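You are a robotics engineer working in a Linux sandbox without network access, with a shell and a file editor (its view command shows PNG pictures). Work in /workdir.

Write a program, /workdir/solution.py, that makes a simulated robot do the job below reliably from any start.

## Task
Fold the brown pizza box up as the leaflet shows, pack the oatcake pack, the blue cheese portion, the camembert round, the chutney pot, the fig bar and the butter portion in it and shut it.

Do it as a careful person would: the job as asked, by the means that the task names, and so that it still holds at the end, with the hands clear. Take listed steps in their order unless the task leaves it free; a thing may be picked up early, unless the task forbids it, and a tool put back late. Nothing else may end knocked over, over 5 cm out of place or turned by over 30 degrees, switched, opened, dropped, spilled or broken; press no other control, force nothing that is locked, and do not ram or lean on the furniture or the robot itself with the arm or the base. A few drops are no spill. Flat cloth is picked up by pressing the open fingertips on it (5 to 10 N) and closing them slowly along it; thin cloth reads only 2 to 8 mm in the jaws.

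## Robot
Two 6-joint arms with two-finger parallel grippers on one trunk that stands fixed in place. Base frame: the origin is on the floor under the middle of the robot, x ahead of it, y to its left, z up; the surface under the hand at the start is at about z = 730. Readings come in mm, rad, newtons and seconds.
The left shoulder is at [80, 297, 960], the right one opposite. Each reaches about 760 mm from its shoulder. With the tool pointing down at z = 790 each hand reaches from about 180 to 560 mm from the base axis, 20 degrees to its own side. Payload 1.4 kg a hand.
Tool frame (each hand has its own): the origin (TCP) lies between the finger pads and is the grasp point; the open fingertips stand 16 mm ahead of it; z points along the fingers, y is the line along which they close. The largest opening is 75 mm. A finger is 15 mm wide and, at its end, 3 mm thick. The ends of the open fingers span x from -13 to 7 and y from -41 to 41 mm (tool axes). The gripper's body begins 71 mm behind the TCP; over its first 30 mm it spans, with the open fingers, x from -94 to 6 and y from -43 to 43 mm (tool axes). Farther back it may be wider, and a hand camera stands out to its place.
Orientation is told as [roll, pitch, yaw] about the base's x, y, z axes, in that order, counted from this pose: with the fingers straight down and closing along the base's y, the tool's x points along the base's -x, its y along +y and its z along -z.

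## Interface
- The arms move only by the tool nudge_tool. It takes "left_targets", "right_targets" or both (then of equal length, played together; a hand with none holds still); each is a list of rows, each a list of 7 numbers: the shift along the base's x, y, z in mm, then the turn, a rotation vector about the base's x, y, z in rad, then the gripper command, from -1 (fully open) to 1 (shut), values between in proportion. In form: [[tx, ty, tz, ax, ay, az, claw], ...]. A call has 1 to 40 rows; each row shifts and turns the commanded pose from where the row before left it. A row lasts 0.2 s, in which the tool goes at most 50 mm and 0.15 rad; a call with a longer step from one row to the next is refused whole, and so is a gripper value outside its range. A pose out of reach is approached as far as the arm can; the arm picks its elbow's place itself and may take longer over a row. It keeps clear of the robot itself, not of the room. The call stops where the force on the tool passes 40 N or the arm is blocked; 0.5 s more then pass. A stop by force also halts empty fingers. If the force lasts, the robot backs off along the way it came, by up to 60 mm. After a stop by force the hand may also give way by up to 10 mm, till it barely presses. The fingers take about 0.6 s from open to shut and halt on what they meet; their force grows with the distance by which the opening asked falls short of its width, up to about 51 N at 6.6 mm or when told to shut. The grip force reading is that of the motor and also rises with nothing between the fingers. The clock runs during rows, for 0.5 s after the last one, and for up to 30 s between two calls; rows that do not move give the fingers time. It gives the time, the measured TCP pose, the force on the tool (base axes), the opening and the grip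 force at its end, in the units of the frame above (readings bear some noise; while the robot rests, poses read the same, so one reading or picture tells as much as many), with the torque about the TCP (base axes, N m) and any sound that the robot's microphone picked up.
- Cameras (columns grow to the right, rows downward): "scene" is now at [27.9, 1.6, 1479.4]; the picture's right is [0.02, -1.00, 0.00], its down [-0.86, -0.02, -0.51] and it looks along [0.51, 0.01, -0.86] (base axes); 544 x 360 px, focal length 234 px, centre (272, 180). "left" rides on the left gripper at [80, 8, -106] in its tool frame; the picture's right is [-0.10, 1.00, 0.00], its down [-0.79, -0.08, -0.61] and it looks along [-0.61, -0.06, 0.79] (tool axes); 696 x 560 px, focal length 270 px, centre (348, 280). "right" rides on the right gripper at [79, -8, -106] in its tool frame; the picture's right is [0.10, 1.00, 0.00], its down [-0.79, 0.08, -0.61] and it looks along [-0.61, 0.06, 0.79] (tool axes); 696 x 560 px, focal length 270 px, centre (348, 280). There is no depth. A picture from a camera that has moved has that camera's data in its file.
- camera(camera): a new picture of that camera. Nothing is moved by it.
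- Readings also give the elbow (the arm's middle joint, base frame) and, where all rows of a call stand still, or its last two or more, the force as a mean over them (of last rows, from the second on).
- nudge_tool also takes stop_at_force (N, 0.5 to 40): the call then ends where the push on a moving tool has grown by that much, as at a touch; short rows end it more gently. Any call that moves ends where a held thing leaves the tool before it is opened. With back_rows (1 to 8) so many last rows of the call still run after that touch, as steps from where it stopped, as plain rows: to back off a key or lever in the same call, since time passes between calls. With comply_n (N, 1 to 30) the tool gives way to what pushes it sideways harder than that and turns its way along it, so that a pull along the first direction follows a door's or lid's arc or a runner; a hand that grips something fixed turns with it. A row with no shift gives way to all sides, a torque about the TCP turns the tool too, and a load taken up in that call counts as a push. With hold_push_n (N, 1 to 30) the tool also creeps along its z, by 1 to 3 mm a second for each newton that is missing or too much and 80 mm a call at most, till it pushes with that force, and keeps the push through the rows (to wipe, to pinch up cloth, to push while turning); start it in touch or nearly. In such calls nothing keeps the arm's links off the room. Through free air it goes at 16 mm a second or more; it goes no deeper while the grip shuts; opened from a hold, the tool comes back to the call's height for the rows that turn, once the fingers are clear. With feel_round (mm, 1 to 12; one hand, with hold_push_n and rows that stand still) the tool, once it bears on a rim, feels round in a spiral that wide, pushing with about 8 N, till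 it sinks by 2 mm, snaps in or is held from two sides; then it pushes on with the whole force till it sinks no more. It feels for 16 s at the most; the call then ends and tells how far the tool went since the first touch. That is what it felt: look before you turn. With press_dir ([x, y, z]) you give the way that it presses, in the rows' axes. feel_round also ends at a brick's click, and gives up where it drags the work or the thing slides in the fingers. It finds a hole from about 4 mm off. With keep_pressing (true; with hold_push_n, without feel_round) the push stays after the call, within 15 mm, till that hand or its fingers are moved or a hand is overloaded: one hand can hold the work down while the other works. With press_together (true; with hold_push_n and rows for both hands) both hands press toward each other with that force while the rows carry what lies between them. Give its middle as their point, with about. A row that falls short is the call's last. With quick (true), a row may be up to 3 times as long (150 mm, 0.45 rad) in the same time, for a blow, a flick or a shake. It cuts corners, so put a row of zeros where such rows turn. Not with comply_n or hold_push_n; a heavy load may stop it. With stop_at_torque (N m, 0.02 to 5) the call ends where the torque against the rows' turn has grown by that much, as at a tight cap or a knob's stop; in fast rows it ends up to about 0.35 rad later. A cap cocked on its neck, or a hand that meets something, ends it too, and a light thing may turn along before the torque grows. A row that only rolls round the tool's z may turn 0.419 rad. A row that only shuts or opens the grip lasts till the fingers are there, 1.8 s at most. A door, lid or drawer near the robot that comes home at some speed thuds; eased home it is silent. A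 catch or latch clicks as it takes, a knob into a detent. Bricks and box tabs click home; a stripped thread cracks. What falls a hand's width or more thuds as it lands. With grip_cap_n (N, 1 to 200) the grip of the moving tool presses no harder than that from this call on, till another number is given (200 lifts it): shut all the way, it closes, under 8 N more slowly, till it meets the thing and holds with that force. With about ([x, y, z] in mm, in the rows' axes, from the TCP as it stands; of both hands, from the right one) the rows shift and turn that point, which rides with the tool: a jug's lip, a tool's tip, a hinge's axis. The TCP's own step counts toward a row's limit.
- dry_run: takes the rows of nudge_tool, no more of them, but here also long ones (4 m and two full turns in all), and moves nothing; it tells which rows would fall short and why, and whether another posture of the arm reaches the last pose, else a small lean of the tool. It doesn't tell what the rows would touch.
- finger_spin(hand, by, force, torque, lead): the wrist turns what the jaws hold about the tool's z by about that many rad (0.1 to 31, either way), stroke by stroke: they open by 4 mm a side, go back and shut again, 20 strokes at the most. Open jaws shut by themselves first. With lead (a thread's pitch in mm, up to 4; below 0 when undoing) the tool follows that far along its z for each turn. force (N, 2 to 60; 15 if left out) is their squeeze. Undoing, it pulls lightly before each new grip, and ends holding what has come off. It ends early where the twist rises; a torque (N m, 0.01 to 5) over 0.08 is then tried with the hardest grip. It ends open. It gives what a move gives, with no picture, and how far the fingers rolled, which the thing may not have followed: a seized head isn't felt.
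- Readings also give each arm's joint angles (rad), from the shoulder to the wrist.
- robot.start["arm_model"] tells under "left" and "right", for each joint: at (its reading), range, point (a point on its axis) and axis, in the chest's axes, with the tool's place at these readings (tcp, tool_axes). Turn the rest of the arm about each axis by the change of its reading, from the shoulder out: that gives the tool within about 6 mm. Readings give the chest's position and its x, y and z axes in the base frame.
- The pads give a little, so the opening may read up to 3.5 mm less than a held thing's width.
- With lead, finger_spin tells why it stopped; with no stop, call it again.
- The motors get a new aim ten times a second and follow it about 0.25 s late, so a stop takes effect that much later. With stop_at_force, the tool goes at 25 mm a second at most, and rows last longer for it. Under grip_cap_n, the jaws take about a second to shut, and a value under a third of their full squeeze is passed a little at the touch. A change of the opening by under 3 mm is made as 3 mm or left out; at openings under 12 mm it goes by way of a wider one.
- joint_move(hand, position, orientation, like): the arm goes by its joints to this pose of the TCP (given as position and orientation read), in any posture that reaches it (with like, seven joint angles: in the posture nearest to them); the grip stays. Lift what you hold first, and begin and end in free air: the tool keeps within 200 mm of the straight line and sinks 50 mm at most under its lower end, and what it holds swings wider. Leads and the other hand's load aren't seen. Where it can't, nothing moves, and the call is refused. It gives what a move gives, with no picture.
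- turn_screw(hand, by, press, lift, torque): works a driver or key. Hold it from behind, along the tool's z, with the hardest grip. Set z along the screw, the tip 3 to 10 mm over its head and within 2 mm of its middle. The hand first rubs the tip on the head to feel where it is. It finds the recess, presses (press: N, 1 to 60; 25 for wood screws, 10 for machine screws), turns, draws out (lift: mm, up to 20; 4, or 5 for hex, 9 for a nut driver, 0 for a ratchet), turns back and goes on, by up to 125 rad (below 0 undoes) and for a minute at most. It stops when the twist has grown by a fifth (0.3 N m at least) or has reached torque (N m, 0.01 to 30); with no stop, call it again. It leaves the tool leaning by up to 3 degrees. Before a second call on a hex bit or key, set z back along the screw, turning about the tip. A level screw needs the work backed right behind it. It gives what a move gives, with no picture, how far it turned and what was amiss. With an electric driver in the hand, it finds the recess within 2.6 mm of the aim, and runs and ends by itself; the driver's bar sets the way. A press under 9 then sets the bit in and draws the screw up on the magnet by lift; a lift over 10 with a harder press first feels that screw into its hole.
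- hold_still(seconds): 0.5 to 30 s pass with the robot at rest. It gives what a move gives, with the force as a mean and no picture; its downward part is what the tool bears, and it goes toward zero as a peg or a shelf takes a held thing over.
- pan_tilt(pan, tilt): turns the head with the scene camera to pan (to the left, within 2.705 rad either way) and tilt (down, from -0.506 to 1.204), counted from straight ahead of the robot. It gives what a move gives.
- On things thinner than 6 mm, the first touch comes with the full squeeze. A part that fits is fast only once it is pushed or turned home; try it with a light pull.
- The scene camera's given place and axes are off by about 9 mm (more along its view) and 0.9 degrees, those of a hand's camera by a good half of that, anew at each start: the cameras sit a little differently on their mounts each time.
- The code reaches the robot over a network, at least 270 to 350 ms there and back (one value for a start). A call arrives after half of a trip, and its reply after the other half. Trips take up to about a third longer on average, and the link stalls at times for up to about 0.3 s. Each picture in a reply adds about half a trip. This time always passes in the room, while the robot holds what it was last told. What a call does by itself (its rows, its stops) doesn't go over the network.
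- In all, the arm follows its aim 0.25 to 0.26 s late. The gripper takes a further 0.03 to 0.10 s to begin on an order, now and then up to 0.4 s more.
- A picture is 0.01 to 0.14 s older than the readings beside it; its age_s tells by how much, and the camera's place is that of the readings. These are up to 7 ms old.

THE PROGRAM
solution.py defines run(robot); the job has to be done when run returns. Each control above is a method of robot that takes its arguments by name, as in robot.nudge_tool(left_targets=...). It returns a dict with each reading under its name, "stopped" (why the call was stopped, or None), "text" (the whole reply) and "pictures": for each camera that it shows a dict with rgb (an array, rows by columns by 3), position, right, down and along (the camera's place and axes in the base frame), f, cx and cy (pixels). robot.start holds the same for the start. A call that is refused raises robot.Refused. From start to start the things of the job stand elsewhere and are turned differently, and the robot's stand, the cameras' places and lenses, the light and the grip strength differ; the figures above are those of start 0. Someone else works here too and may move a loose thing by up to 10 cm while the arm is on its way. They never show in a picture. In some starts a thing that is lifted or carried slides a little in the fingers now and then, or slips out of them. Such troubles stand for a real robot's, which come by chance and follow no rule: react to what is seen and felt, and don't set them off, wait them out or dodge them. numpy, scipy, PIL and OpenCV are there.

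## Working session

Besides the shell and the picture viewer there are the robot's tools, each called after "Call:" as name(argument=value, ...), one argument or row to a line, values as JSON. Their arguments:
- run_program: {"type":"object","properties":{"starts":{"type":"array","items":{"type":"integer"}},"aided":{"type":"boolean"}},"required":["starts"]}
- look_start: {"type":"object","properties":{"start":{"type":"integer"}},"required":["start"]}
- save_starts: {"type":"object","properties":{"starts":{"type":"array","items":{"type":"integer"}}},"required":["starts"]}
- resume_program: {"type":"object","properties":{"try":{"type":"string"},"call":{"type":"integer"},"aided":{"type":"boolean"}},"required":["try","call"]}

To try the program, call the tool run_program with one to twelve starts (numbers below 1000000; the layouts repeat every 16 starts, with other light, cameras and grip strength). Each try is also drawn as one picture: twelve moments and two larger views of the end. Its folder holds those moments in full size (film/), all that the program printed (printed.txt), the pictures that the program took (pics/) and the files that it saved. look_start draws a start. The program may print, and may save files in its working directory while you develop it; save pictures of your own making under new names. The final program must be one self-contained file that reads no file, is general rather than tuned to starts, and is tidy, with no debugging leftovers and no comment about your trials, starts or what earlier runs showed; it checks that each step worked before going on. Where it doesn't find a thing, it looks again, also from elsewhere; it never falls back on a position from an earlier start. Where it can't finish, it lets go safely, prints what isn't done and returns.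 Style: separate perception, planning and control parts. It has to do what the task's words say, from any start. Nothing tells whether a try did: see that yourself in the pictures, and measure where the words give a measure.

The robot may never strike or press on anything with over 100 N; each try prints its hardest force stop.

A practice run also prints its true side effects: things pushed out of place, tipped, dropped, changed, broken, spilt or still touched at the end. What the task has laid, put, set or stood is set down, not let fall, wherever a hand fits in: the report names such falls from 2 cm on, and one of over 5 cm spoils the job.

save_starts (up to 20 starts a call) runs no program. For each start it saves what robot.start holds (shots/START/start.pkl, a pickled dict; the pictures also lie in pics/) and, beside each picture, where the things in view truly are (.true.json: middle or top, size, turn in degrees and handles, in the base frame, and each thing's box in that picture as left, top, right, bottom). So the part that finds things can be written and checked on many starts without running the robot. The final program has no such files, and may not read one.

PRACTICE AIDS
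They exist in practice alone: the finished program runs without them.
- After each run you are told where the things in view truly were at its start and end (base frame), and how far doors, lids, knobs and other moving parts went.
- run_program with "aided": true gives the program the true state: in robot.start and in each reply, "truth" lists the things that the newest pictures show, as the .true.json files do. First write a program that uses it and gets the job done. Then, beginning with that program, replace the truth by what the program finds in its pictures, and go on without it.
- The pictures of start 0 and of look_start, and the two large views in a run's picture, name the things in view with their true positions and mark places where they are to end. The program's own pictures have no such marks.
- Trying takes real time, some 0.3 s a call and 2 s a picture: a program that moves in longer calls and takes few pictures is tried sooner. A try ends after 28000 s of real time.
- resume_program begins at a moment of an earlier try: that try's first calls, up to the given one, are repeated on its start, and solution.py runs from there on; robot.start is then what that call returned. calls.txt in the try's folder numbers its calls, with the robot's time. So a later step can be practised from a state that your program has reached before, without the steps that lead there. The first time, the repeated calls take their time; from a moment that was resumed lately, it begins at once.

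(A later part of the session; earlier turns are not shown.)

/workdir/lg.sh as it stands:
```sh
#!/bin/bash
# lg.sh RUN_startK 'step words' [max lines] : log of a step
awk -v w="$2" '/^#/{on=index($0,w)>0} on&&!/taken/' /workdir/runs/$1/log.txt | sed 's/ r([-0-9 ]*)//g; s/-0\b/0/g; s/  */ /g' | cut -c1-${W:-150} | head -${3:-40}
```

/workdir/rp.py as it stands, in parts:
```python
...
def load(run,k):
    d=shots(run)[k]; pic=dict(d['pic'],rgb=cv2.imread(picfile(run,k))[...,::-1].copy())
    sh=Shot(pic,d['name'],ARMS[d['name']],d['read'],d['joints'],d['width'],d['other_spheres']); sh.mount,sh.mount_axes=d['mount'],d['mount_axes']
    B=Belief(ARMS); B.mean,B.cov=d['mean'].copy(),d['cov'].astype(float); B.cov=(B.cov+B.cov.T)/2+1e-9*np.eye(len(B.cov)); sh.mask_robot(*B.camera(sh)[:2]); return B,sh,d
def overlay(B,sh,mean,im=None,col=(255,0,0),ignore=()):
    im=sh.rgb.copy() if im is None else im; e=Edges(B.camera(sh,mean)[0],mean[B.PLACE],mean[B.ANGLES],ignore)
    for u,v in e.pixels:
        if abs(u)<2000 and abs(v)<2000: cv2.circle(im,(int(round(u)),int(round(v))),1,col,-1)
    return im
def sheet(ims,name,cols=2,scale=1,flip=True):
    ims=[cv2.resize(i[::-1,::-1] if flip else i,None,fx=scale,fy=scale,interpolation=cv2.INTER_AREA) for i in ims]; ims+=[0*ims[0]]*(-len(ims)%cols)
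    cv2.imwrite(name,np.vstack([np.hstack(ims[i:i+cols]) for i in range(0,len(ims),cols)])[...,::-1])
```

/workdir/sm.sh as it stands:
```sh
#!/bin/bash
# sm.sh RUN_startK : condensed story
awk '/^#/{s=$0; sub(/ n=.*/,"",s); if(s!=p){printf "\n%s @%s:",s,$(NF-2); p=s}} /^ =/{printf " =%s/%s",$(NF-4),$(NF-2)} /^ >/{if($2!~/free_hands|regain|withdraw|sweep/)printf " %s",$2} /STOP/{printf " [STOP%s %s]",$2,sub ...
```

```bash
cd /workdir; cat src/b_see.py
```

```text
# ==================================================================================== perception

def edge_samples(spacing=12.0):
    """Points along all cut edges and creases of the blank."""
    rows = []
    for index, panel in enumerate(PANELS.values()):
        corners = panel.outline
        winding = np.sign(cross(corners, np.roll(corners, -1, 0))[:, 2].sum())
        for k, (a, b) in enumerate(zip(corners, np.roll(corners, -1, 0))):
            count, along = int(round(norm(b - a) / spacing)), unit(b - a)
            for t in (np.arange(count) + 0.5) / max(count, 1):
                point, crease = a + (b - a) * t, k == len(corners) - 1
                joined = any(child.parent == panel.name and abs((point - child.hinge) @ child.out) < 0.7
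                             and abs(along @ child.out) < 0.1 for child in PANELS.values())
                if panel.parent and not joined:
                    rows.append([index, crease, *point, *along, *(winding * cross(along, UP))])
    rows = np.array(rows)
    return rows[:, 0].astype(int), rows[:, 1] > 0, rows[:, 2:5], rows[:, 5:8], rows[:, 8:11]


EDGE_PANEL, EDGE_IS_CREASE, EDGE_POINT, EDGE_ALONG, EDGE_OUT = edge_samples()
HULLS = [cv2.convexHull(p.outline[:, :2].astype('f4'))[:, 0] for p in PANELS.values()]


class Camera:
    def __init__(self, picture, position, axes):
        self.f, self.centre = picture['f'], np.array([picture['cx'], picture['cy']]) - 0.5
        self.position, self.axes = position, axes

    def project(self, points):
        local = (points - self.position) @ self.axes
        depth = np.maximum(local[..., 2:], 1e-3)
        return self.centre + self.f * local[..., :2] / depth, depth[..., 0]

    def on_plane(self, pixels, height):
        rays = np.concatenate([(pixels - self.centre) / self.f, np.ones_like(pixels[..., :1])], -1) @ self.axes.T
        return self.position + rays * (height - self.position[2]) / np.minimum(rays[..., 2:], -1e-3)


class Shot:
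    """A hand camera's picture, with the arm's state and a mask of what the robot doesn't cover."""

    def __init__(self, picture, name, arm, read, joints, width, other_spheres):
        self.picture, self.name, self.joints = picture, name, joints
        self.rgb = np.asarray(picture['rgb'])
        smooth = cv2.GaussianBlur(self.rgb.astype('f4'), (0, 0), 0.8)
        self.grey = cv2.GaussianBlur(np.log(self.rgb.astype('f4').mean(2) + 6), (0, 0), 0.7)
        self.hsv = cv2.cvtColor(smooth / 255, cv2.COLOR_RGB2HSV)
        self.colours = np.log(smooth + 12)
        self.colours -= 0.6 * self.colours.mean(2, keepdims=True)
        p, R = arm.pose(read)
        axes = Rotation.from_matrix(np.array([picture[k] for k in ('right', 'down', 'along')]).T).as_matrix()
        self.mount, self.mount_axes = R.T @ (picture['position'] - p), R.T @ axes
        self.width, self.other_spheres = width, other_spheres
        self.clear = None

    def mask_robot(self, camera, tool):
        covered = np.zeros(self.grey.shape, 'u1')
        parts = [[(x, y, z) for x in (-94, 10) for y in (-56, 56) for z in (-66, -135)]]
        for s in (-1, 1):
            parts.append([(x, s * (self.width / 2 + y), z) for z, low, thick in ((16, -6, 3), (-15, -30, 10), (-65, -94, 32))
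                          for x in (low, 7) for y in (0, thick)])
        for part in parts:
            pixels, _ = camera.project(tool[0] + np.array(part) @ tool[1].T)
            cv2.fillConvexPoly(covered, cv2.convexHull(np.clip(pixels, -5e3, 5e3).astype('i4')), 1)
        for (u, v), depth, radius in zip(*camera.project(self.other_spheres[:, :3]), self.other_spheres[:, 3]):
            if depth > 40 and max(abs(u), abs(v)) < 5e3:
                cv2.circle(covered, (int(u), int(v)), int(1.2 * radius * camera.f / depth), 1, -1)
        self.clear = cv2.erode(1 - covered, np.ones((15, 15)), borderValue=0).astype('f4')


def lookup(image, pixels):
    flat = np.clip(pixels, -9, 5e3).astype('f4').reshape(len(pixels), -1, 2)
    values = cv2.remap(image, flat, None, cv2.INTER_LINEAR, borderMode=cv2.BORDER_REPLICATE)
    return values.reshape(pixels.shape[:-1] + image.shape[2:])


def spots_around(centre, reach, step=5.0):
    offsets = np.arange(-reach, reach + step / 2, step)
    return np.array([(centre[0] + x, centre[1] + y) for x in offsets for y in offsets])


def fingertip_offset(shot, camera, finger):
    """How many pixels a dark fingertip shows off its place for a camera in the tool frame, and how clearly."""
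    outline = np.array([(-32, 0.7, -15), (-8, 0.7, 16), (5, 1.2, 16), (5, 3.2, 16), (5, 5.7, 0), (5, 8.7, -15)])
    corners = camera.project((outline + [0, shot.width / 2, 0]) * [1, finger, 1])[0]
    sides, offset = np.diff(corners, axis=0), np.zeros(2)
    points = (corners[:-1] + sides * np.linspace(0.1, 0.9, 7)[:, None, None]).reshape(-1, 2)
    normals = np.tile(sides[:, ::-1] * [finger, -finger] / norm(sides, axis=1)[:, None], (7, 1))
    for reach, step in ((30, 1), (1, 0.2)):
        offsets = spots_around(offset, reach, step)
        inner, outer = (lookup(shot.grey, points + offsets[:, None] + k * normals) for k in (-1.5, 1.5))
        contrast = np.maximum(outer - inner, 0)
        scores = (contrast / (contrast + 0.5)).mean(1)
        offset = offsets[scores.argmax()]
    return offset, scores.max()


def hidden_by_box(points, eye, turns, shifts, own=-1, ignore=()):
    """Which points have a panel between them and the eye."""
    hidden = np.zeros(len(points), bool)
    for k, hull in enumerate(HULLS):
        if NAMES[k] not in ignore:
            local, start = (points - shifts[k]) @ turns[k], (eye - shifts[k]) @ turns[k]
            height = (local[:, 2] - CARD / 2) * np.sign(start[2] - CARD / 2)
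            share = (CARD / 2 - start[2]) / np.where(height < 0, local[:, 2] - start[2], 1)
            crossing = start[:2] + (local[:, :2] - start[:2]) * share[:, None]
            sides, offsets = np.roll(hull, -1, 0) - hull, crossing[:, None] - hull
            inside = (sides[:, 0] * offsets[..., 1] - sides[:, 1] * offsets[..., 0]) / norm(sides, axis=1) > 0.3
            hidden |= (height < -1) & inside.all(1) & (own != k)
    return hidden


class Edges:
    """The box's edges as a camera would see them, and the traces of edges in the picture across each."""

    def __init__(self, camera, place, angles, ignore=(), only=None):
        self.camera = camera
        self.turns, self.shifts = turns, shifts = panel_poses(place, angles)
        R, angle = turns[EDGE_PANEL], np.asarray(angles)[EDGE_PANEL]
        middle, along, out = (np.einsum('nij,nj->ni', R, v) for v in (EDGE_POINT, EDGE_ALONG, EDGE_OUT))
        middle += shifts[EDGE_PANEL]
        sight = camera.position - middle
        face = np.sign((sight * R[:, :, 2]).sum(1))
        inset = EDGE_IS_CREASE * (face > 0) * CARD / 2 * np.tan(rad(np.clip(angle, 0, 120) / 2))
        points = middle + R[:, :, 2] * (face * CARD / 2)[:, None] - out * inset[:, None]
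        wanted = np.array([n not in ignore and (only is None or rides_on(n, only)) for n in NAMES])[EDGE_PANEL]
        lifted = points + R[:, :, 2] * face[:, None] * 0.5 - out * EDGE_IS_CREASE[:, None]
        keep = wanted & (camera.project(points)[1] > 25)
        keep[keep] = ~hidden_by_box(lifted[keep], camera.position, turns, shifts, EDGE_PANEL[keep], ignore)
        self.panel, self.points, self.along = EDGE_PANEL[keep], points[keep], along[keep]
        self.soft = (EDGE_IS_CREASE & (angle < 14))[keep]
        self.pixels, self.depth = camera.project(self.points)
        self.stroke = camera.project(self.points + self.along)[0] - self.pixels
        across = camera.project(self.points + out[keep])[0] - self.pixels
        self.normal = self.stroke[:, ::-1] * [1, -1] / (norm(self.stroke, axis=1)[:, None] + 1e-9)
        scale = (across * self.normal).sum(1)
        self.normal *= np.where(scale < 0, -1, 1)[:, None]
        self.step = np.where(self.soft, np.clip(0.55 * abs(scale), 0.45, 1.5), 0.6)
        cut_face_seen = (sight * out).sum(1) > 0.25 * norm(sight, axis=1)
        self.darkens = (cut_face_seen & ~EDGE_IS_CREASE)[keep]
        self.telling = (np.minimum(abs((sight * R[:, :, 2]).sum(1)) / norm(sight, axis=1) / 0.2, 1) * ~EDGE_IS_CREASE)[keep]

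    def trace(self, shot, reach):
        """Peaks of edge strength (0 to 1) within `reach` steps to either side of each sample."""
        offsets = np.arange(-reach - 16, reach + 17)
        line = self.pixels[:, None] + self.normal[:, None] * (self.step[:, None] * offsets)[..., None]
        length = norm(self.stroke, axis=1, keepdims=True) + 1e-9
        taps = (self.stroke * np.clip(6 * length, 3, 14) / length)[:, None] * np.linspace(-1, 1, 9)[:, None]
        profile = lookup(shot.grey, line[:, :, None] + taps[:, None]).mean(2)
        clear = lookup(shot.clear, line) > 0.5
        slope = gaussian_filter1d(profile, 1.7, order=1) * 6
        sharp = abs(slope) - 0.7 * abs(gaussian_filter1d(profile, 8, order=1)) * 6
        sharp *= np.where(self.darkens[:, None] & (slope > 0), 0.25, 1)
        valley = gaussian_filter1d(profile, 8) - gaussian_filter1d(profile, 3.2)
        valley -= 2.5 * abs(gaussian_filter1d(profile, 6, order=1))
        strength = np.where(self.soft[:, None], valley / 0.012, sharp / 0.05)
        peak = (strength > np.roll(strength, 1, 1)) & (strength >= np.roll(strength, -1, 1)) & (strength > 0) & clear
        self.peaks = (peak * strength ** 2 / (1 + strength ** 2))[:, 16:-16]
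        self.clear = clear[:, 16:-16]
        return self

    def support(self, blur):
        """For each sample and offset: how much edge lies near, and where its middle is."""
        offsets = np.arange(self.peaks.shape[1]) - self.peaks.shape[1] // 2
        weight, moment = (gaussian_filter1d(v, blur, mode='constant') * blur * 2.5 for v in (self.peaks, self.peaks * offsets))
        return weight, moment / (weight + 1e-9)

    def gradient(self):
        """How many steps each sample moves across itself for a twist (turn, shift) of its panel."""
        camera = self.camera
        slant = ((self.pixels - camera.centre) * self.normal).sum(1, keepdims=True)
        push = np.c_[camera.f * self.normal, -slant] @ camera.axes.T / (self.depth * self.step)[:, None]
        return np.c_[cross(self.points, push), push]


def evidence(weight, clear):
    """Log odds that a sample lies on an edge of the box."""
    return np.log(0.35 + 2.6 * np.minimum(weight, 1)) * clear


def twists(points, axes):
    return np.c_[axes, cross(points, axes)]


class Belief:
    """Gaussian estimate of the arms' errors, the box's place and its creases.

    For each arm: joint offsets (6) and gains (6), tilt and shift of its foot (6), turn and shift of its
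    camera (6). JITTER is the error of a single picture's camera pose."""

    ARM = {'right': slice(0, 24), 'left': slice(24, 48)}
    PLACE, ANGLES, JITTER = slice(48, 51), slice(51, 51 + len(NAMES)), slice(-6, None)

    def __init__(self, arms):
        self.arms = arms
        self.jitter = np.array([rad(0.15)] * 3 + [0.5] * 3)
        self.cov = np.diag(np.r_[np.ones(51), np.full(len(NAMES), 1e-3), self.jitter] ** 2)
        self.mean = np.zeros(len(self.cov))
        for name, where in self.ARM.items():
            arm = arms[name]
            p, _, points, axes = arm.chain(arm.solve(arm.middle, DOWN_POSE))
            root = np.diag(np.r_[rad([0.9] * 3 + [2.6] * 3), [0.009] * 6, rad([0.3, 0.5, 0.3]), [3.5] * 3, [rad(0.4)] * 3, [4.5] * 3])
            root[15:18, :6] = -cross(axes, p - points).T @ root[:6, :6]
            self.cov[where, where] = root @ root.T
            self.mean[where][13] = rad(-0.8)
        self.random, self.mount_checks = np.random.default_rng(0), dict.fromkeys(arms, 0)

    place = property(lambda self: self.mean[self.PLACE])
    angles = property(lambda self: self.mean[self.ANGLES])

    def true_arm(self, name, mean=None):
        """The arm as it truly stands, with the offsets and gains of its joints."""
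        errors = (self.mean if mean is None else mean)[self.ARM[name]]
        return self.arms[name].moved(errors[12:15], errors[15:18]), errors[:6].copy(), errors[6:12].copy()

    def angle(self, name):
        return self.angles[NAMES.index(name)]

    def reset(self, where, values, spread):
        self.mean[where] = values
        self.cov[where, :] = self.cov[:, where] = 0
        index = np.arange(len(self.mean))[where]
        self.cov[index, index] = np.square(spread)

    def set_angle(self, name, value, spread):
        self.reset(self.ANGLES.start + NAMES.index(name), value, spread)

    def loosen(self, shift, yaw):
        """The box may have moved by about this much."""
        self.cov[self.PLACE, self.PLACE] += np.diag([shift, shift, yaw]) ** 2

    def camera(self, shot, mean=None):
        """The camera's estimated pose, the tool's, and the twists of the camera by the state's parts."""
        mean = self.mean if mean is None else mean
        mount = mean[self.ARM[shot.name]][18:] + mean[self.JITTER]
        arm, offsets, gains = self.true_arm(shot.name, mean)
        swing = shot.joints - arm.home
        p, R, points, axes = arm.chain(shot.joints + offsets + gains * swing)
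        camera = Camera(shot.picture, p + R @ (shot.mount + mount[3:]), R @ spin(mount[:3]) @ shot.mount_axes)
        joints, still = twists(points, axes), np.zeros((3, 3))
        moves = np.r_[joints, joints * swing[:, None], twists(arm.middle, np.eye(3)), np.c_[still, np.eye(3)],
                      twists(camera.position, R.T), np.c_[still, R.T]]
        return camera, (p, R), moves

    def check_mount(self, shot):
        """Learn how a camera sits on its hand from where its first pictures show the open fingertips."""
        def camera(mount):
            return Camera(shot.picture, shot.mount + mount[3:], spin(mount[:3]) @ shot.mount_axes)

        if shot.width < 55 or self.mount_checks[shot.name] >= 6:
            return
        where = np.arange(len(self.mean))[self.ARM[shot.name]][18:]
        for finger in (-1, 1):
            mount, tip, J = self.mean[where], tip_offset(finger, shot.width) + 5 * EX, np.zeros((2, len(self.mean)))
            offset, quality = fingertip_offset(shot, camera(mount), finger)
            pixels = np.array([camera(mount + step).project(tip)[0] for step in np.eye(7, 6, -1) * 1e-4])
            J[:, where] = (pixels[1:] - pixels[0]).T / 1e-4
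            weight = np.linalg.inv(J @ self.cov @ J.T + 3 * np.eye(2))
            if quality > 0.45 and offset @ weight @ offset < 16:
                gain = self.cov @ J.T @ weight
                self.mean, self.cov = self.mean + gain @ offset, self.cov - gain @ J @ self.cov
                self.mount_checks[shot.name] += 1

    def jacobian(self, shot, edges, mean):
        gradient, moves = edges.gradient(), self.camera(shot, mean)[2]
        J = np.zeros((len(gradient), len(mean)))
        J[:, self.ARM[shot.name]] = -gradient @ moves.T
        J[:, self.JITTER] = -gradient @ moves[18:].T
        J[:, self.PLACE] = np.c_[gradient[:, 3:5], gradient @ rad(twists(edges.shifts[:1], UP[None])[0])]
        hinges, axes = (np.einsum('nij,nj->ni', edges.turns, [getattr(p, k) for p in PANELS.values()]) for k in ('hinge', 'axis'))
        creases = gradient @ rad(twists(hinges + edges.shifts, axes)).T * RIDES[edges.panel]
        J[:, self.ANGLES.start + 1:self.ANGLES.stop] = creases[:, 1:]
        return J

    def match(self, shot, mean, spread, tries, ignore=()):
        """Slide the edge model onto the picture from many starting points around `mean`.

        `spread` scales their scatter. Gives the best one's score, state and covariance, and the share of
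        the edges in view that were found."""
        edges = Edges(self.camera(shot, mean)[0], mean[self.PLACE], mean[self.ANGLES], ignore)
        if len(edges.points) < 10:
            return -np.inf, mean, self.cov, 0.0
        root = np.linalg.cholesky(self.cov + 1e-12 * np.eye(len(mean)))
        J = self.jacobian(shot, edges, mean) @ root
        inside = (abs(edges.pixels - edges.camera.centre) < edges.camera.centre + 20).all(1)
        basis = np.linalg.svd(J * inside[:, None], full_matrices=False)[2][:12]
        A, prior = J @ basis.T, np.linalg.solve(root, self.mean - mean)
        width = np.median(norm(A[inside], axis=1)) * spread if inside.any() else 0
        reach = int(np.clip(4 * width, 14, 130))
        edges.trace(shot, reach)
        states = self.random.normal(size=(tries, len(basis))) * spread * (np.arange(tries) > 0)[:, None]
        rows, outer = np.arange(len(A)), (A[:, :, None] * A[:, None]).reshape(len(A), -1)
        for blur in np.repeat([b for b in (12, 7, 4) if b < 0.6 * width] + [2.5, 1.7], 3):
            weight, middle = edges.support(blur)
            index = np.clip(np.rint(states @ A.T).astype(int) + reach, 0, 2 * reach)
            trust = weight[rows, index] / (weight[rows, index] + 0.25) / (blur + 1) ** 2 * inside
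            information = (trust @ outer).reshape(tries, len(basis), -1) + np.eye(len(basis))
            states = np.linalg.solve(information, ((trust * middle[rows, index]) @ A + basis @ prior)[..., None])[..., 0]
        index = np.clip(np.rint(states @ A.T).astype(int) + reach, 0, 2 * reach)
        scores = evidence(weight[rows, index], edges.clear[rows, index]).sum(1) - ((states - basis @ prior) ** 2).sum(1)
        best = scores.argmax()
        state = prior + basis.T @ (states[best] - basis @ prior)
        cov = root @ (np.eye(len(mean)) + basis.T @ (np.linalg.inv(information[best]) - np.eye(len(basis))) @ basis) @ root.T
        seen = edges.clear[rows, index[best]]
        found = (weight[rows, index[best]][seen] > 0.3).sum() / max(seen.sum(), 25)
        return scores[best], mean + root @ state, cov, found

    def settle(self, shot, mean, spread=1.2, tries=150, ignore=()):
        for k in range(3):
            score, mean, cov, found = self.match(shot, mean, spread * (1, 0.25, 0)[k], (tries, 20, 1)[k], ignore)
        return score, mean, cov, found

    def accept(self, score, mean, cov, found):
        if found < 0.55 or score < 8:
            return False
        self.mean, self.cov = mean, cov
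        self.reset(self.JITTER, 0, self.jitter)
        for arm in self.ARM.values():
            self.cov[arm, arm] += np.diag([rad(0.02)] * 6 + [0] * 9 + [0.1] * 3 + [0] * 6) ** 2
        return True

    def rough_places(self, shot, xs, ys, yaws, ignore, count=4):
        """The likeliest places of the box on a grid, by the picture's edges of each direction."""
        maps = []
        for heading in np.arange(12) * 15:
            u, v = np.meshgrid(np.arange(-9, 10), np.arange(-9, 10))
            along, across = u * cos(heading) + v * sin(heading), v * cos(heading) - u * sin(heading)
            bell = np.exp(-along ** 2 / 40 - across ** 2 / 4.5)
            kernels = (bell * across, bell * (across ** 2 - (bell * across ** 2).sum() / bell.sum()))
            step, valley = (cv2.filter2D(shot.grey, -1, (2 * k / abs(k).sum()).astype('f4')) for k in kernels)
            for strength in (abs(step) / 0.05, np.maximum(valley - 0.5 * abs(step), 0) / 0.02):
                near = cv2.dilate(strength ** 2 / (1 + strength ** 2) * shot.clear, np.ones((9, 9)))
                maps.append((near - cv2.GaussianBlur(near, (0, 0), 16)) * shot.clear)
        maps, camera, results = np.array(maps), self.camera(shot)[0], []
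        shifts = np.array([(x, y, 0) for x in xs for y in ys])
        for yaw in yaws:
            edges = Edges(camera, (xs.mean(), ys.mean(), yaw), self.angles, ignore)
            points = edges.points[::2] + (shifts - shifts.mean(0))[:, None]
            pixels = camera.project(points)[0]
            stroke = camera.project(points + edges.along[::2])[0] - pixels
            layer = np.rint(deg(np.arctan2(stroke[..., 1], stroke[..., 0])) / 15).astype(int) % 12 * 2 + edges.soft[::2]
            u, v = np.clip(pixels, 0, np.array(shot.grey.shape[::-1]) - 1).astype(int).T
            results.append(np.c_[shifts[:, :2], np.full(len(shifts), yaw), maps[layer.T, v, u].sum(0)])
        results, places = np.concatenate(results), []
        for _ in range(count):
            places.append(results[results[:, 3].argmax(), :3])
            results = results[(abs(results[:, :3] - places[-1]) > (20, 20, 7)).any(1)]
        return places

    def find(self, shot, xs, ys, yaws, doubtful=()):
        """Search a wide area for the box; tells whether it was found."""
        shot.mask_robot(*self.camera(shot)[:2])
        results, mean, cov, ignore = [], self.mean, self.cov, riders(doubtful)
        for place in self.rough_places(shot, xs, ys, yaws, ignore):
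            self.mean, self.cov = mean.copy(), cov.copy()
            self.reset(self.PLACE, place, (25, 25, 5))
            results.append(self.settle(shot, self.mean, 0.6, 400, ignore))
        self.mean, self.cov = mean, cov
        return self.accept(*max(results, key=lambda r: r[0]))

    def scan(self, shot, mean, name, angles):
        """The angle at which a panel's cut edges fit the picture best, and their evidence; a view edge on counts little."""
        camera, scores = self.camera(shot, mean)[0], []
        for angle in angles:
            trial = mean[self.ANGLES].copy()
            trial[NAMES.index(name)] = angle
            edges = Edges(camera, mean[self.PLACE], trial, only=name)
            scores.append(edges.telling @ evidence(edges.trace(shot, 8).support(3.0)[0][:, 8], edges.clear[:, 8]) if len(edges.points) else 0)
        return angles[np.argmax(scores)], max(scores)

    def track(self, shot, unknown=None, doubtful=()):
        """Update from a picture; tells whether the box was recognised.

        `unknown` maps panels to the range in which their angle is sought; `doubtful` ones are left out."""
        shot.mask_robot(*self.camera(shot)[:2])
        ignore, cov = riders([*(unknown or {}), *doubtful]), self.cov.copy()
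        fit = self.settle(shot, self.mean, ignore=ignore)
        if fit[3] < 0.72:
            self.loosen(20, 5)
            wider = self.settle(shot, self.mean, 1.0, 600, ignore)
            if wider[0] > fit[0] + 8:
                fit = wider
            else:
                self.cov = cov
        if unknown and fit[3] > 0.45:
            mean = fit[1]
            for name, (low, high) in unknown.items():
                angle, _ = self.scan(shot, mean, name, np.arange(low, high + 1, 2.5))
                self.set_angle(name, angle, 4)
                mean[self.ANGLES.start + NAMES.index(name)] = angle
            fit = self.settle(shot, mean, 0.1, 20, riders(doubtful))
        return self.accept(*fit)
```

```bash
cd /workdir; cat > t16.py <<'E'
from rp import *
ims=[]
for run,k in (('061_start68',79),('061_start68',80),('061_start68',81),('061_start68',77),('061_start69',75),('061_start65',75)):
    B,sh,d=load(run,k); ims.append(overlay(B,sh,d.get('after',d['mean'])))
sheet(ims,'v/a.png',cols=3,scale=0.7)
E
python3 t16.py
```

```text
(no output)
```

View /workdir/v/a.png

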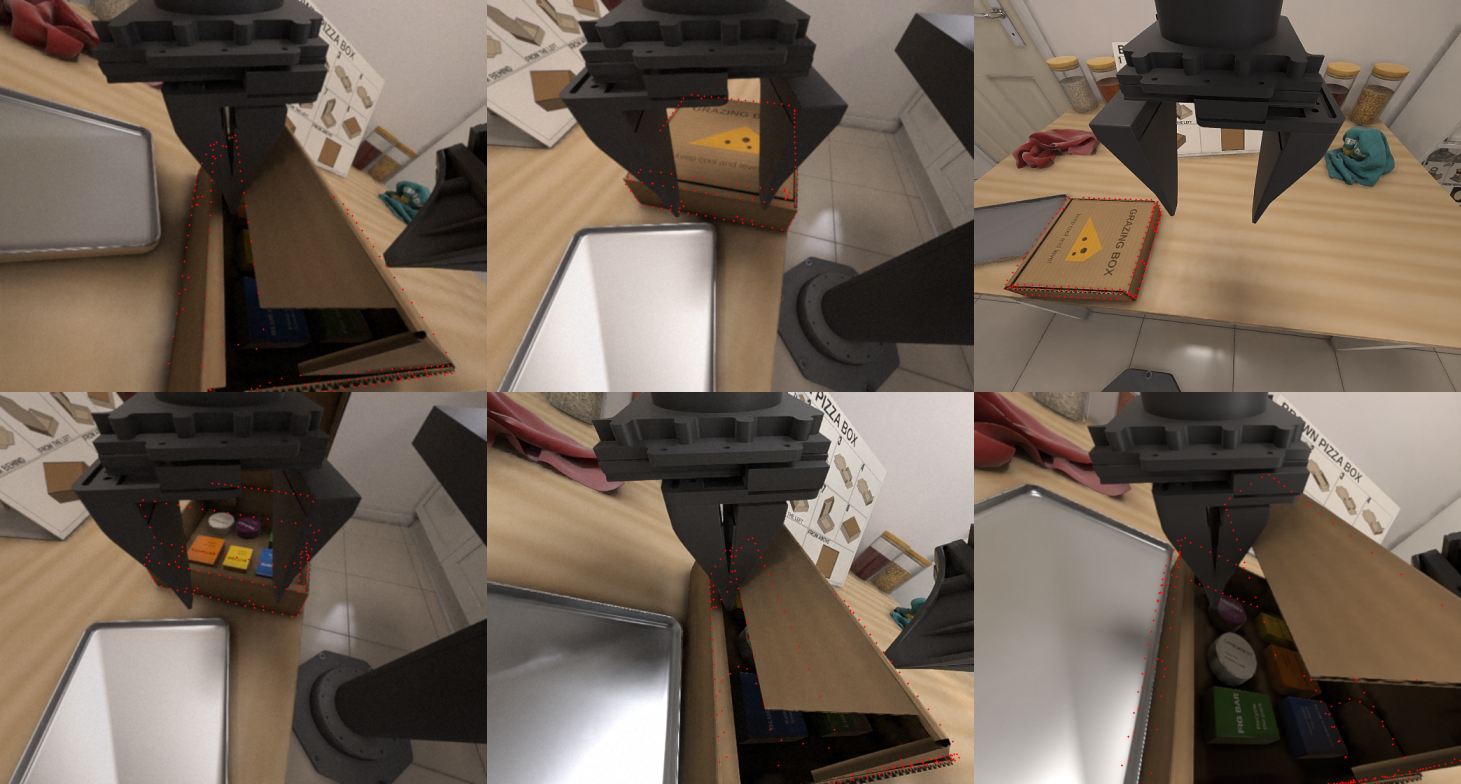

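```bash
cd /workdir; W=170 ./lg.sh 061_start74 "near wing" 100 | tail -32; for s in 65 68 69 74; do W=900 ./sm.sh 061_start$s | sed -n '/flap/,$p'; echo; done
```

```text
 INTERRUPTED roll_up out of reach ['roll_up:1366', 'land:1328', 'travel:1119', 'travel:873']
 > free_hands
 > withdraw right
 236 642s R(-164 -251 111) e(1 1 0) f(0 0 1) w75 g0 | [427 -207 -1]
# fold the near wing n=236 t=642 cpu=17
 237 643s R(-162 -254 74) e(-3 3 -4) f(0 -1 -2) w60 g0 | [427 -207 -1]
 238 look47 r ok 0.89/65 (420 -208 -1) err(-7 -1 0) | [427 -207 -1]
 = near wing 6 (true 0) over 0
 > lift near wing
 INTERRUPTED lift out of reach ['lift:1351', 'land:1328', 'travel:1119', 'travel:873']
 > free_hands
 > withdraw right
 239 647s R(-160 -253 114) e(1 2 0) f(0 0 0) w75 g0 | [427 -207 -1]
# fold the near wing n=239 t=647 cpu=17
 240 649s R(-161 -255 74) e(-2 2 -4) f(0 -1 -2) w60 g0 | [427 -207 -1]
 241 look48 r ok 0.87/64 (421 -208 -1) err(-6 -1 0) | [427 -207 -1]
 = near wing 6 (true 0) over 0
 > roll_up near wing 8
 INTERRUPTED roll_up out of reach ['roll_up:1366', 'land:1328', 'travel:1119', 'travel:873']
 > free_hands
 > withdraw right
 242 653s R(-161 -253 113) e(0 2 -1) f(0 0 2) w75 g0 | [427 -207 -1]
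# fold the near wing n=242 t=653 cpu=17
 243 655s R(-159 -255 74) e(1 2 -4) f(0 -1 -4) w60 g0 | [427 -207 -1]
 244 look49 r ok 0.87/66 (421 -208 -1) err(-6 -1 0) | [427 -207 -1]
 = near wing 5 (true 0) over 0
 > lift near wing
 INTERRUPTED lift out of reach ['lift:1351', 'land:1328', 'travel:1119', 'travel:873']
 > free_hands
 > withdraw right
 245 659s R(-158 -254 114) e(1 1 0) f(0 0 1) w75 g0 | [427 -207 -1]
# fold the near wing n=245 t=659 cpu=17
# fold the flap @n=193: =0/0 lift =4/8 roll_up =30/30 bend_over =87/85
# fold the near wing @n=217: =-0/0 lift =16/8 roll_up =29/30 bend_over =89/89
# fold the far wing @n=241: =0/0 lift =10/7 carry grip_side =9/7 roll_up [STOP259 the arm was blocked (h] =9/8 lift =11/10 roll_up =33/31 bend_over =90/88
# raise the back wall @n=285: hold_front
# pack the foods @n=298: take_stock take stow take stow take stow take stow take stow take stow take_stock
# shut the lid @n=373: hold_front [REJ384 0.40/-20] [REJ386 0.38/-22] [REJ388 0.42/-15] hold_front [REJ412 0.62/7] search [REJ415 0.41/-12]
# END @FFE=90:

# fold the flap @n=192: =0/0 lift =12/13 roll_up =30/31 bend_over =88/85
# fold the near wing @n=218: =-0/0 lift =9/14 roll_up =21/22 roll_up =37/34 bend_over =91/90
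# fold the far wing @n=252: =0/0 lift [STOP260 the arm was blocked (h] =18/11 roll_up [STOP269 the arm was blocked (h] =35/33 carry grip_side =36/33 bend_over =93/90
# raise the back wall @n=286: hold_front
# pack the foods @n=299: take_stock take stow take stow take [INT take missed the food ['take:1863']] take_stock take stow take stow take stow take stow take_stock
# shut the lid @n=382: hold_front hold_front [REJ416 0.45/1] search
# END @FFE=90:

# fold the flap @n=180: =0/0 lift =10/13 roll_up =35/35 bend_over =88/85
# fold the near wing @n=206: =-0/0 lift =22/13 roll_up [STOP222 the held thing left th] =23/22 bend_over =87/87
# fold the far wing @n=234: =0/0 lift [STOP241 the arm was blocked (h] =12/10 carry grip_side =12/10 roll_up [STOP256 the arm was blocked; t] =34/32 bend_over =89/90
# raise the back wall @n=267: hold_front
# pack the foods @n=280: take_stock take stow take stow take stow take stow take stow take stow take_stock
# shut the lid @n=358: hold_front hold_front
# END @FFE=90:

# fold the flap @n=183: =0/0 lift =13/13 roll_up =35/36 bend_over =87/85
# fold the near wing @n=212: =-0/0 lift [INT lift out of reach ['lift:1351', 'land:1328', 'travel:1119', 'travel:87] =-0/0 roll_up [INT roll_up out of reach ['roll_up:1366', 'land:1328', 'travel:1119', 'tra] =6/0 lift [INT lift out of reach ['lift:1351', 'land:1328', 'travel:1119', 'travel:87] =6/0 roll_up [INT roll_up out of reach ['roll_up:1366', 'land:1328', 'travel:1119', 'tra] =4/0 lift [INT lift out of reach ['lift:1351', 'land:1328', 'travel:1119', 'travel:87] =5/0 roll_up [INT roll_up out of reach ['roll_up:1366', 'land:1328', 'travel:1119', 'tra] =6/0 lift [INT lift out of reach ['lift:1351', 'land:1328', 'travel:1119', 'travel:87] =5/0 roll_up [INT roll_up out of reach ['roll_up:1366', 'land:1328',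 'travel:1119', 'tra] =6/0 lift [INT lift out of reach ['lift:1351', 'land:1328', 'travel:1119', 'travel:87] =6/0 roll_up [INT roll_up out of reach ['roll_up:1366', 'land:1328', 'trav
# END @FFE=90:
```

```bash
cd /workdir; for s in 061_start68 061_start69 061_start74 $(grep -l "heard click" runs/05[789]_*/log.txt runs/060_*/log.txt | cut -d/ -f2); do echo "=== $s"; awk '/^# roll/{on=1} on' runs/$s/log.txt | grep -B9 -A1 -m1 "heard" | sed 's/-0\b/0/g; s/  */ /g; s/\[.*//' | awk '/seat_tabs/{n=0} {a[n++]=$0} END{for(i=0;i<n;i++)print a[i]}' | cut -c1-100; done; grep -n "click" runs/061_start68/calls.txt | head -3; sed -n '/seat_tabs/,$p' runs/061_start69/log.txt | head -0
```

```text
=== 061_start68
 180 503s L(-3 70 17) e(2 -8 -5) r(-1 -1 0) f(0 -1 -14) w23 g6 | 
 181 505s L(-3 72 16) e(2 -6 -6) r(-1 -1 0) f(0 -1 -15) w21 g38 | rim=94 inner=66 
 182 508s L(-2 87 15) e(3 -9 3) r(-2 -1 0) f(0 0 -2) w18 g34 | front=89 rim=83 inner=83 
 183 511s L(-2 85 10) e(3 -11 4) r(-2 -1 -1) f(0 0 -21) w18 g15 | 
 184 514s L(-4 70 16) e(1 -6 1) r(-1 0 0) f(0 2 1) w40 g1 | rim=80 inner=73 
 185 517s L(-5 90 15) e(0 -6 3) r(0 0 -1) f(0 -1 -1) w10 g50 | rim=70 inner=108 
 186 520s L(-4 90 0) e(1 -6 -6) r(0 -1 -1) f(0 0 -22) w11 g14 | 
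 187 523s L(-7 85 10) e(-2 9 -5) r(2 1 0) f(0 0 1) w40 g0 | 
 188 526s L(-11 96 12) e(-6 0 0) r(1 1 -1) f(1 -2 -2) w9 g50 | 
 EXTRA 189 heard click, click
 189 529s L(-9 95 2) e(-4 -1 -4) r(1 0 -1) f(1 -1 -16) w10 g9 | rim=81 inner=99 
=== 061_start69
 168 475s L(-2 77 21) e(3 1 6) r(0 0 0) f(0 0 2) w40 g0 | 
 169 477s L(-6 84 16) e(-1 7 1) r(1 0 0) f(0 0 -2) w40 g0 | 
 170 480s L(-8 90 16) e(-3 -6 4) r(-1 0 -1) f(0 -1 -2) w10 g50 | 
 171 482s L(-7 92 6) e(-2 -4 0) r(0 0 -1) f(0 0 -15) w11 g9 | inner=109 
 172 485s L(-8 85 5) e(-3 9 -10) r(2 1 0) f(1 0 1) w40 g0 | 
 173 486s L(-1 75 26) e(4 -1 11) r(-1 -1 0) f(0 0 2) w40 g0 | 
 174 488s L(-9 86 6) e(-4 10 -9) r(2 1 0) f(0 0 -2) w40 g1 | 
 175 489s L(-6 82 11) e(-1 6 -4) r(1 1 0) f(0 0 3) w40 g0 | 
 176 492s L(-8 93 11) e(-3 -3 -1) r(0 0 -1) f(0 -1 -1) w9 g50 | 
 EXTRA 177 heard click, click
 177 496s L(-10 97 2) e(-5 1 -4) r(1 0 -1) f(0 -1 -25) w9 g18 | rim=82 inner=99 
=== 061_start74
 171 483s L(-2 74 18) e(3 -4 -4) r(-1 -1 0) f(-1 -1 -10) w23 g7 | 
 172 484s L(-1 75 17) e(4 -3 -5) r(-1 -1 0) f(-1 -1 -11) w23 g8 | NFE=91 FFE=90 
 173 486s L(-1 74 17) e(4 -4 -5) r(-1 -1 0) f(-1 -1 -14) w23 g8 | 
 174 489s L(-1 90 16) e(4 -6 4) r(-2 -1 0) f(0 0 -1) w17 g39 | front=89 rim=81 inner=86 
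 175 492s L(-2 88 12) e(3 -8 6) r(-2 -1 0) f(0 -1 -22) w17 g15 | 
 176 495s L(-1 72 18) e(4 -4 3) r(-1 0 0) f(0 1 -1) w40 g1 | rim=78 inner=72 
 177 496s L(-6 78 3) e(-1 2 -12) r(0 0 0) f(-1 3 1) w40 g1 | rim=86 inner=78 
 178 497s L(-3 72 15) e(2 -4 0) r(-2 0 0) f(-1 3 5) w40 g1 | rim=82 inner=71 
 179 500s L(-8 97 13) e(-3 1 1) r(1 0 -1) f(0 -2 -2) w9 g54 | rim=72 inner=108 
 EXTRA 180 heard click, click
 180 504s L(-7 98 2) e(-2 2 -4) r(1 -1 -1) f(0 -1 -24) w9 g14 | rim=82 inner=98 
=== 057_start11
 > seat_tabs 6
 147 420s L(-6 96 21) e(-1 0 10) r(-1 1 0) f(1 -2 -4) w8 g51 | front=90 rim=70 inner=110 
 EXTRA 148 heard click, click
 148 423s L(-4 95 5) e(1 -1 -1) r(-1 -1 0) f(0 -1 -16) w9 g9 | rim=85 inner=96 
=== 060_start57
 > seat_tabs 8
 202 577s L(-7 94 10) e(-2 -2 -1) r(0 0 0) f(0 -1 -1) w8 g58 | front=90 rim=69 inner=111 
 203 580s L(-6 93 5) e(-1 -3 -1) r(0 0 0) f(0 -1 -17) w9 g12 | rim=79 inner=101 
 204 582s L(-6 93 5) e(-1 -3 -1) r(0 0 0) f(0 -1 -17) w9 g11 | 
 205 587s L(-6 94 14) e(-1 -2 3) r(0 0 0) f(0 -2 -2) w8 g57 | 
 EXTRA 206 heard click, click
 206 590s L(-5 93 5) e(0 -3 -1) r(0 0 0) f(0 -1 -17) w9 g15 | rim=81 inner=99 
```

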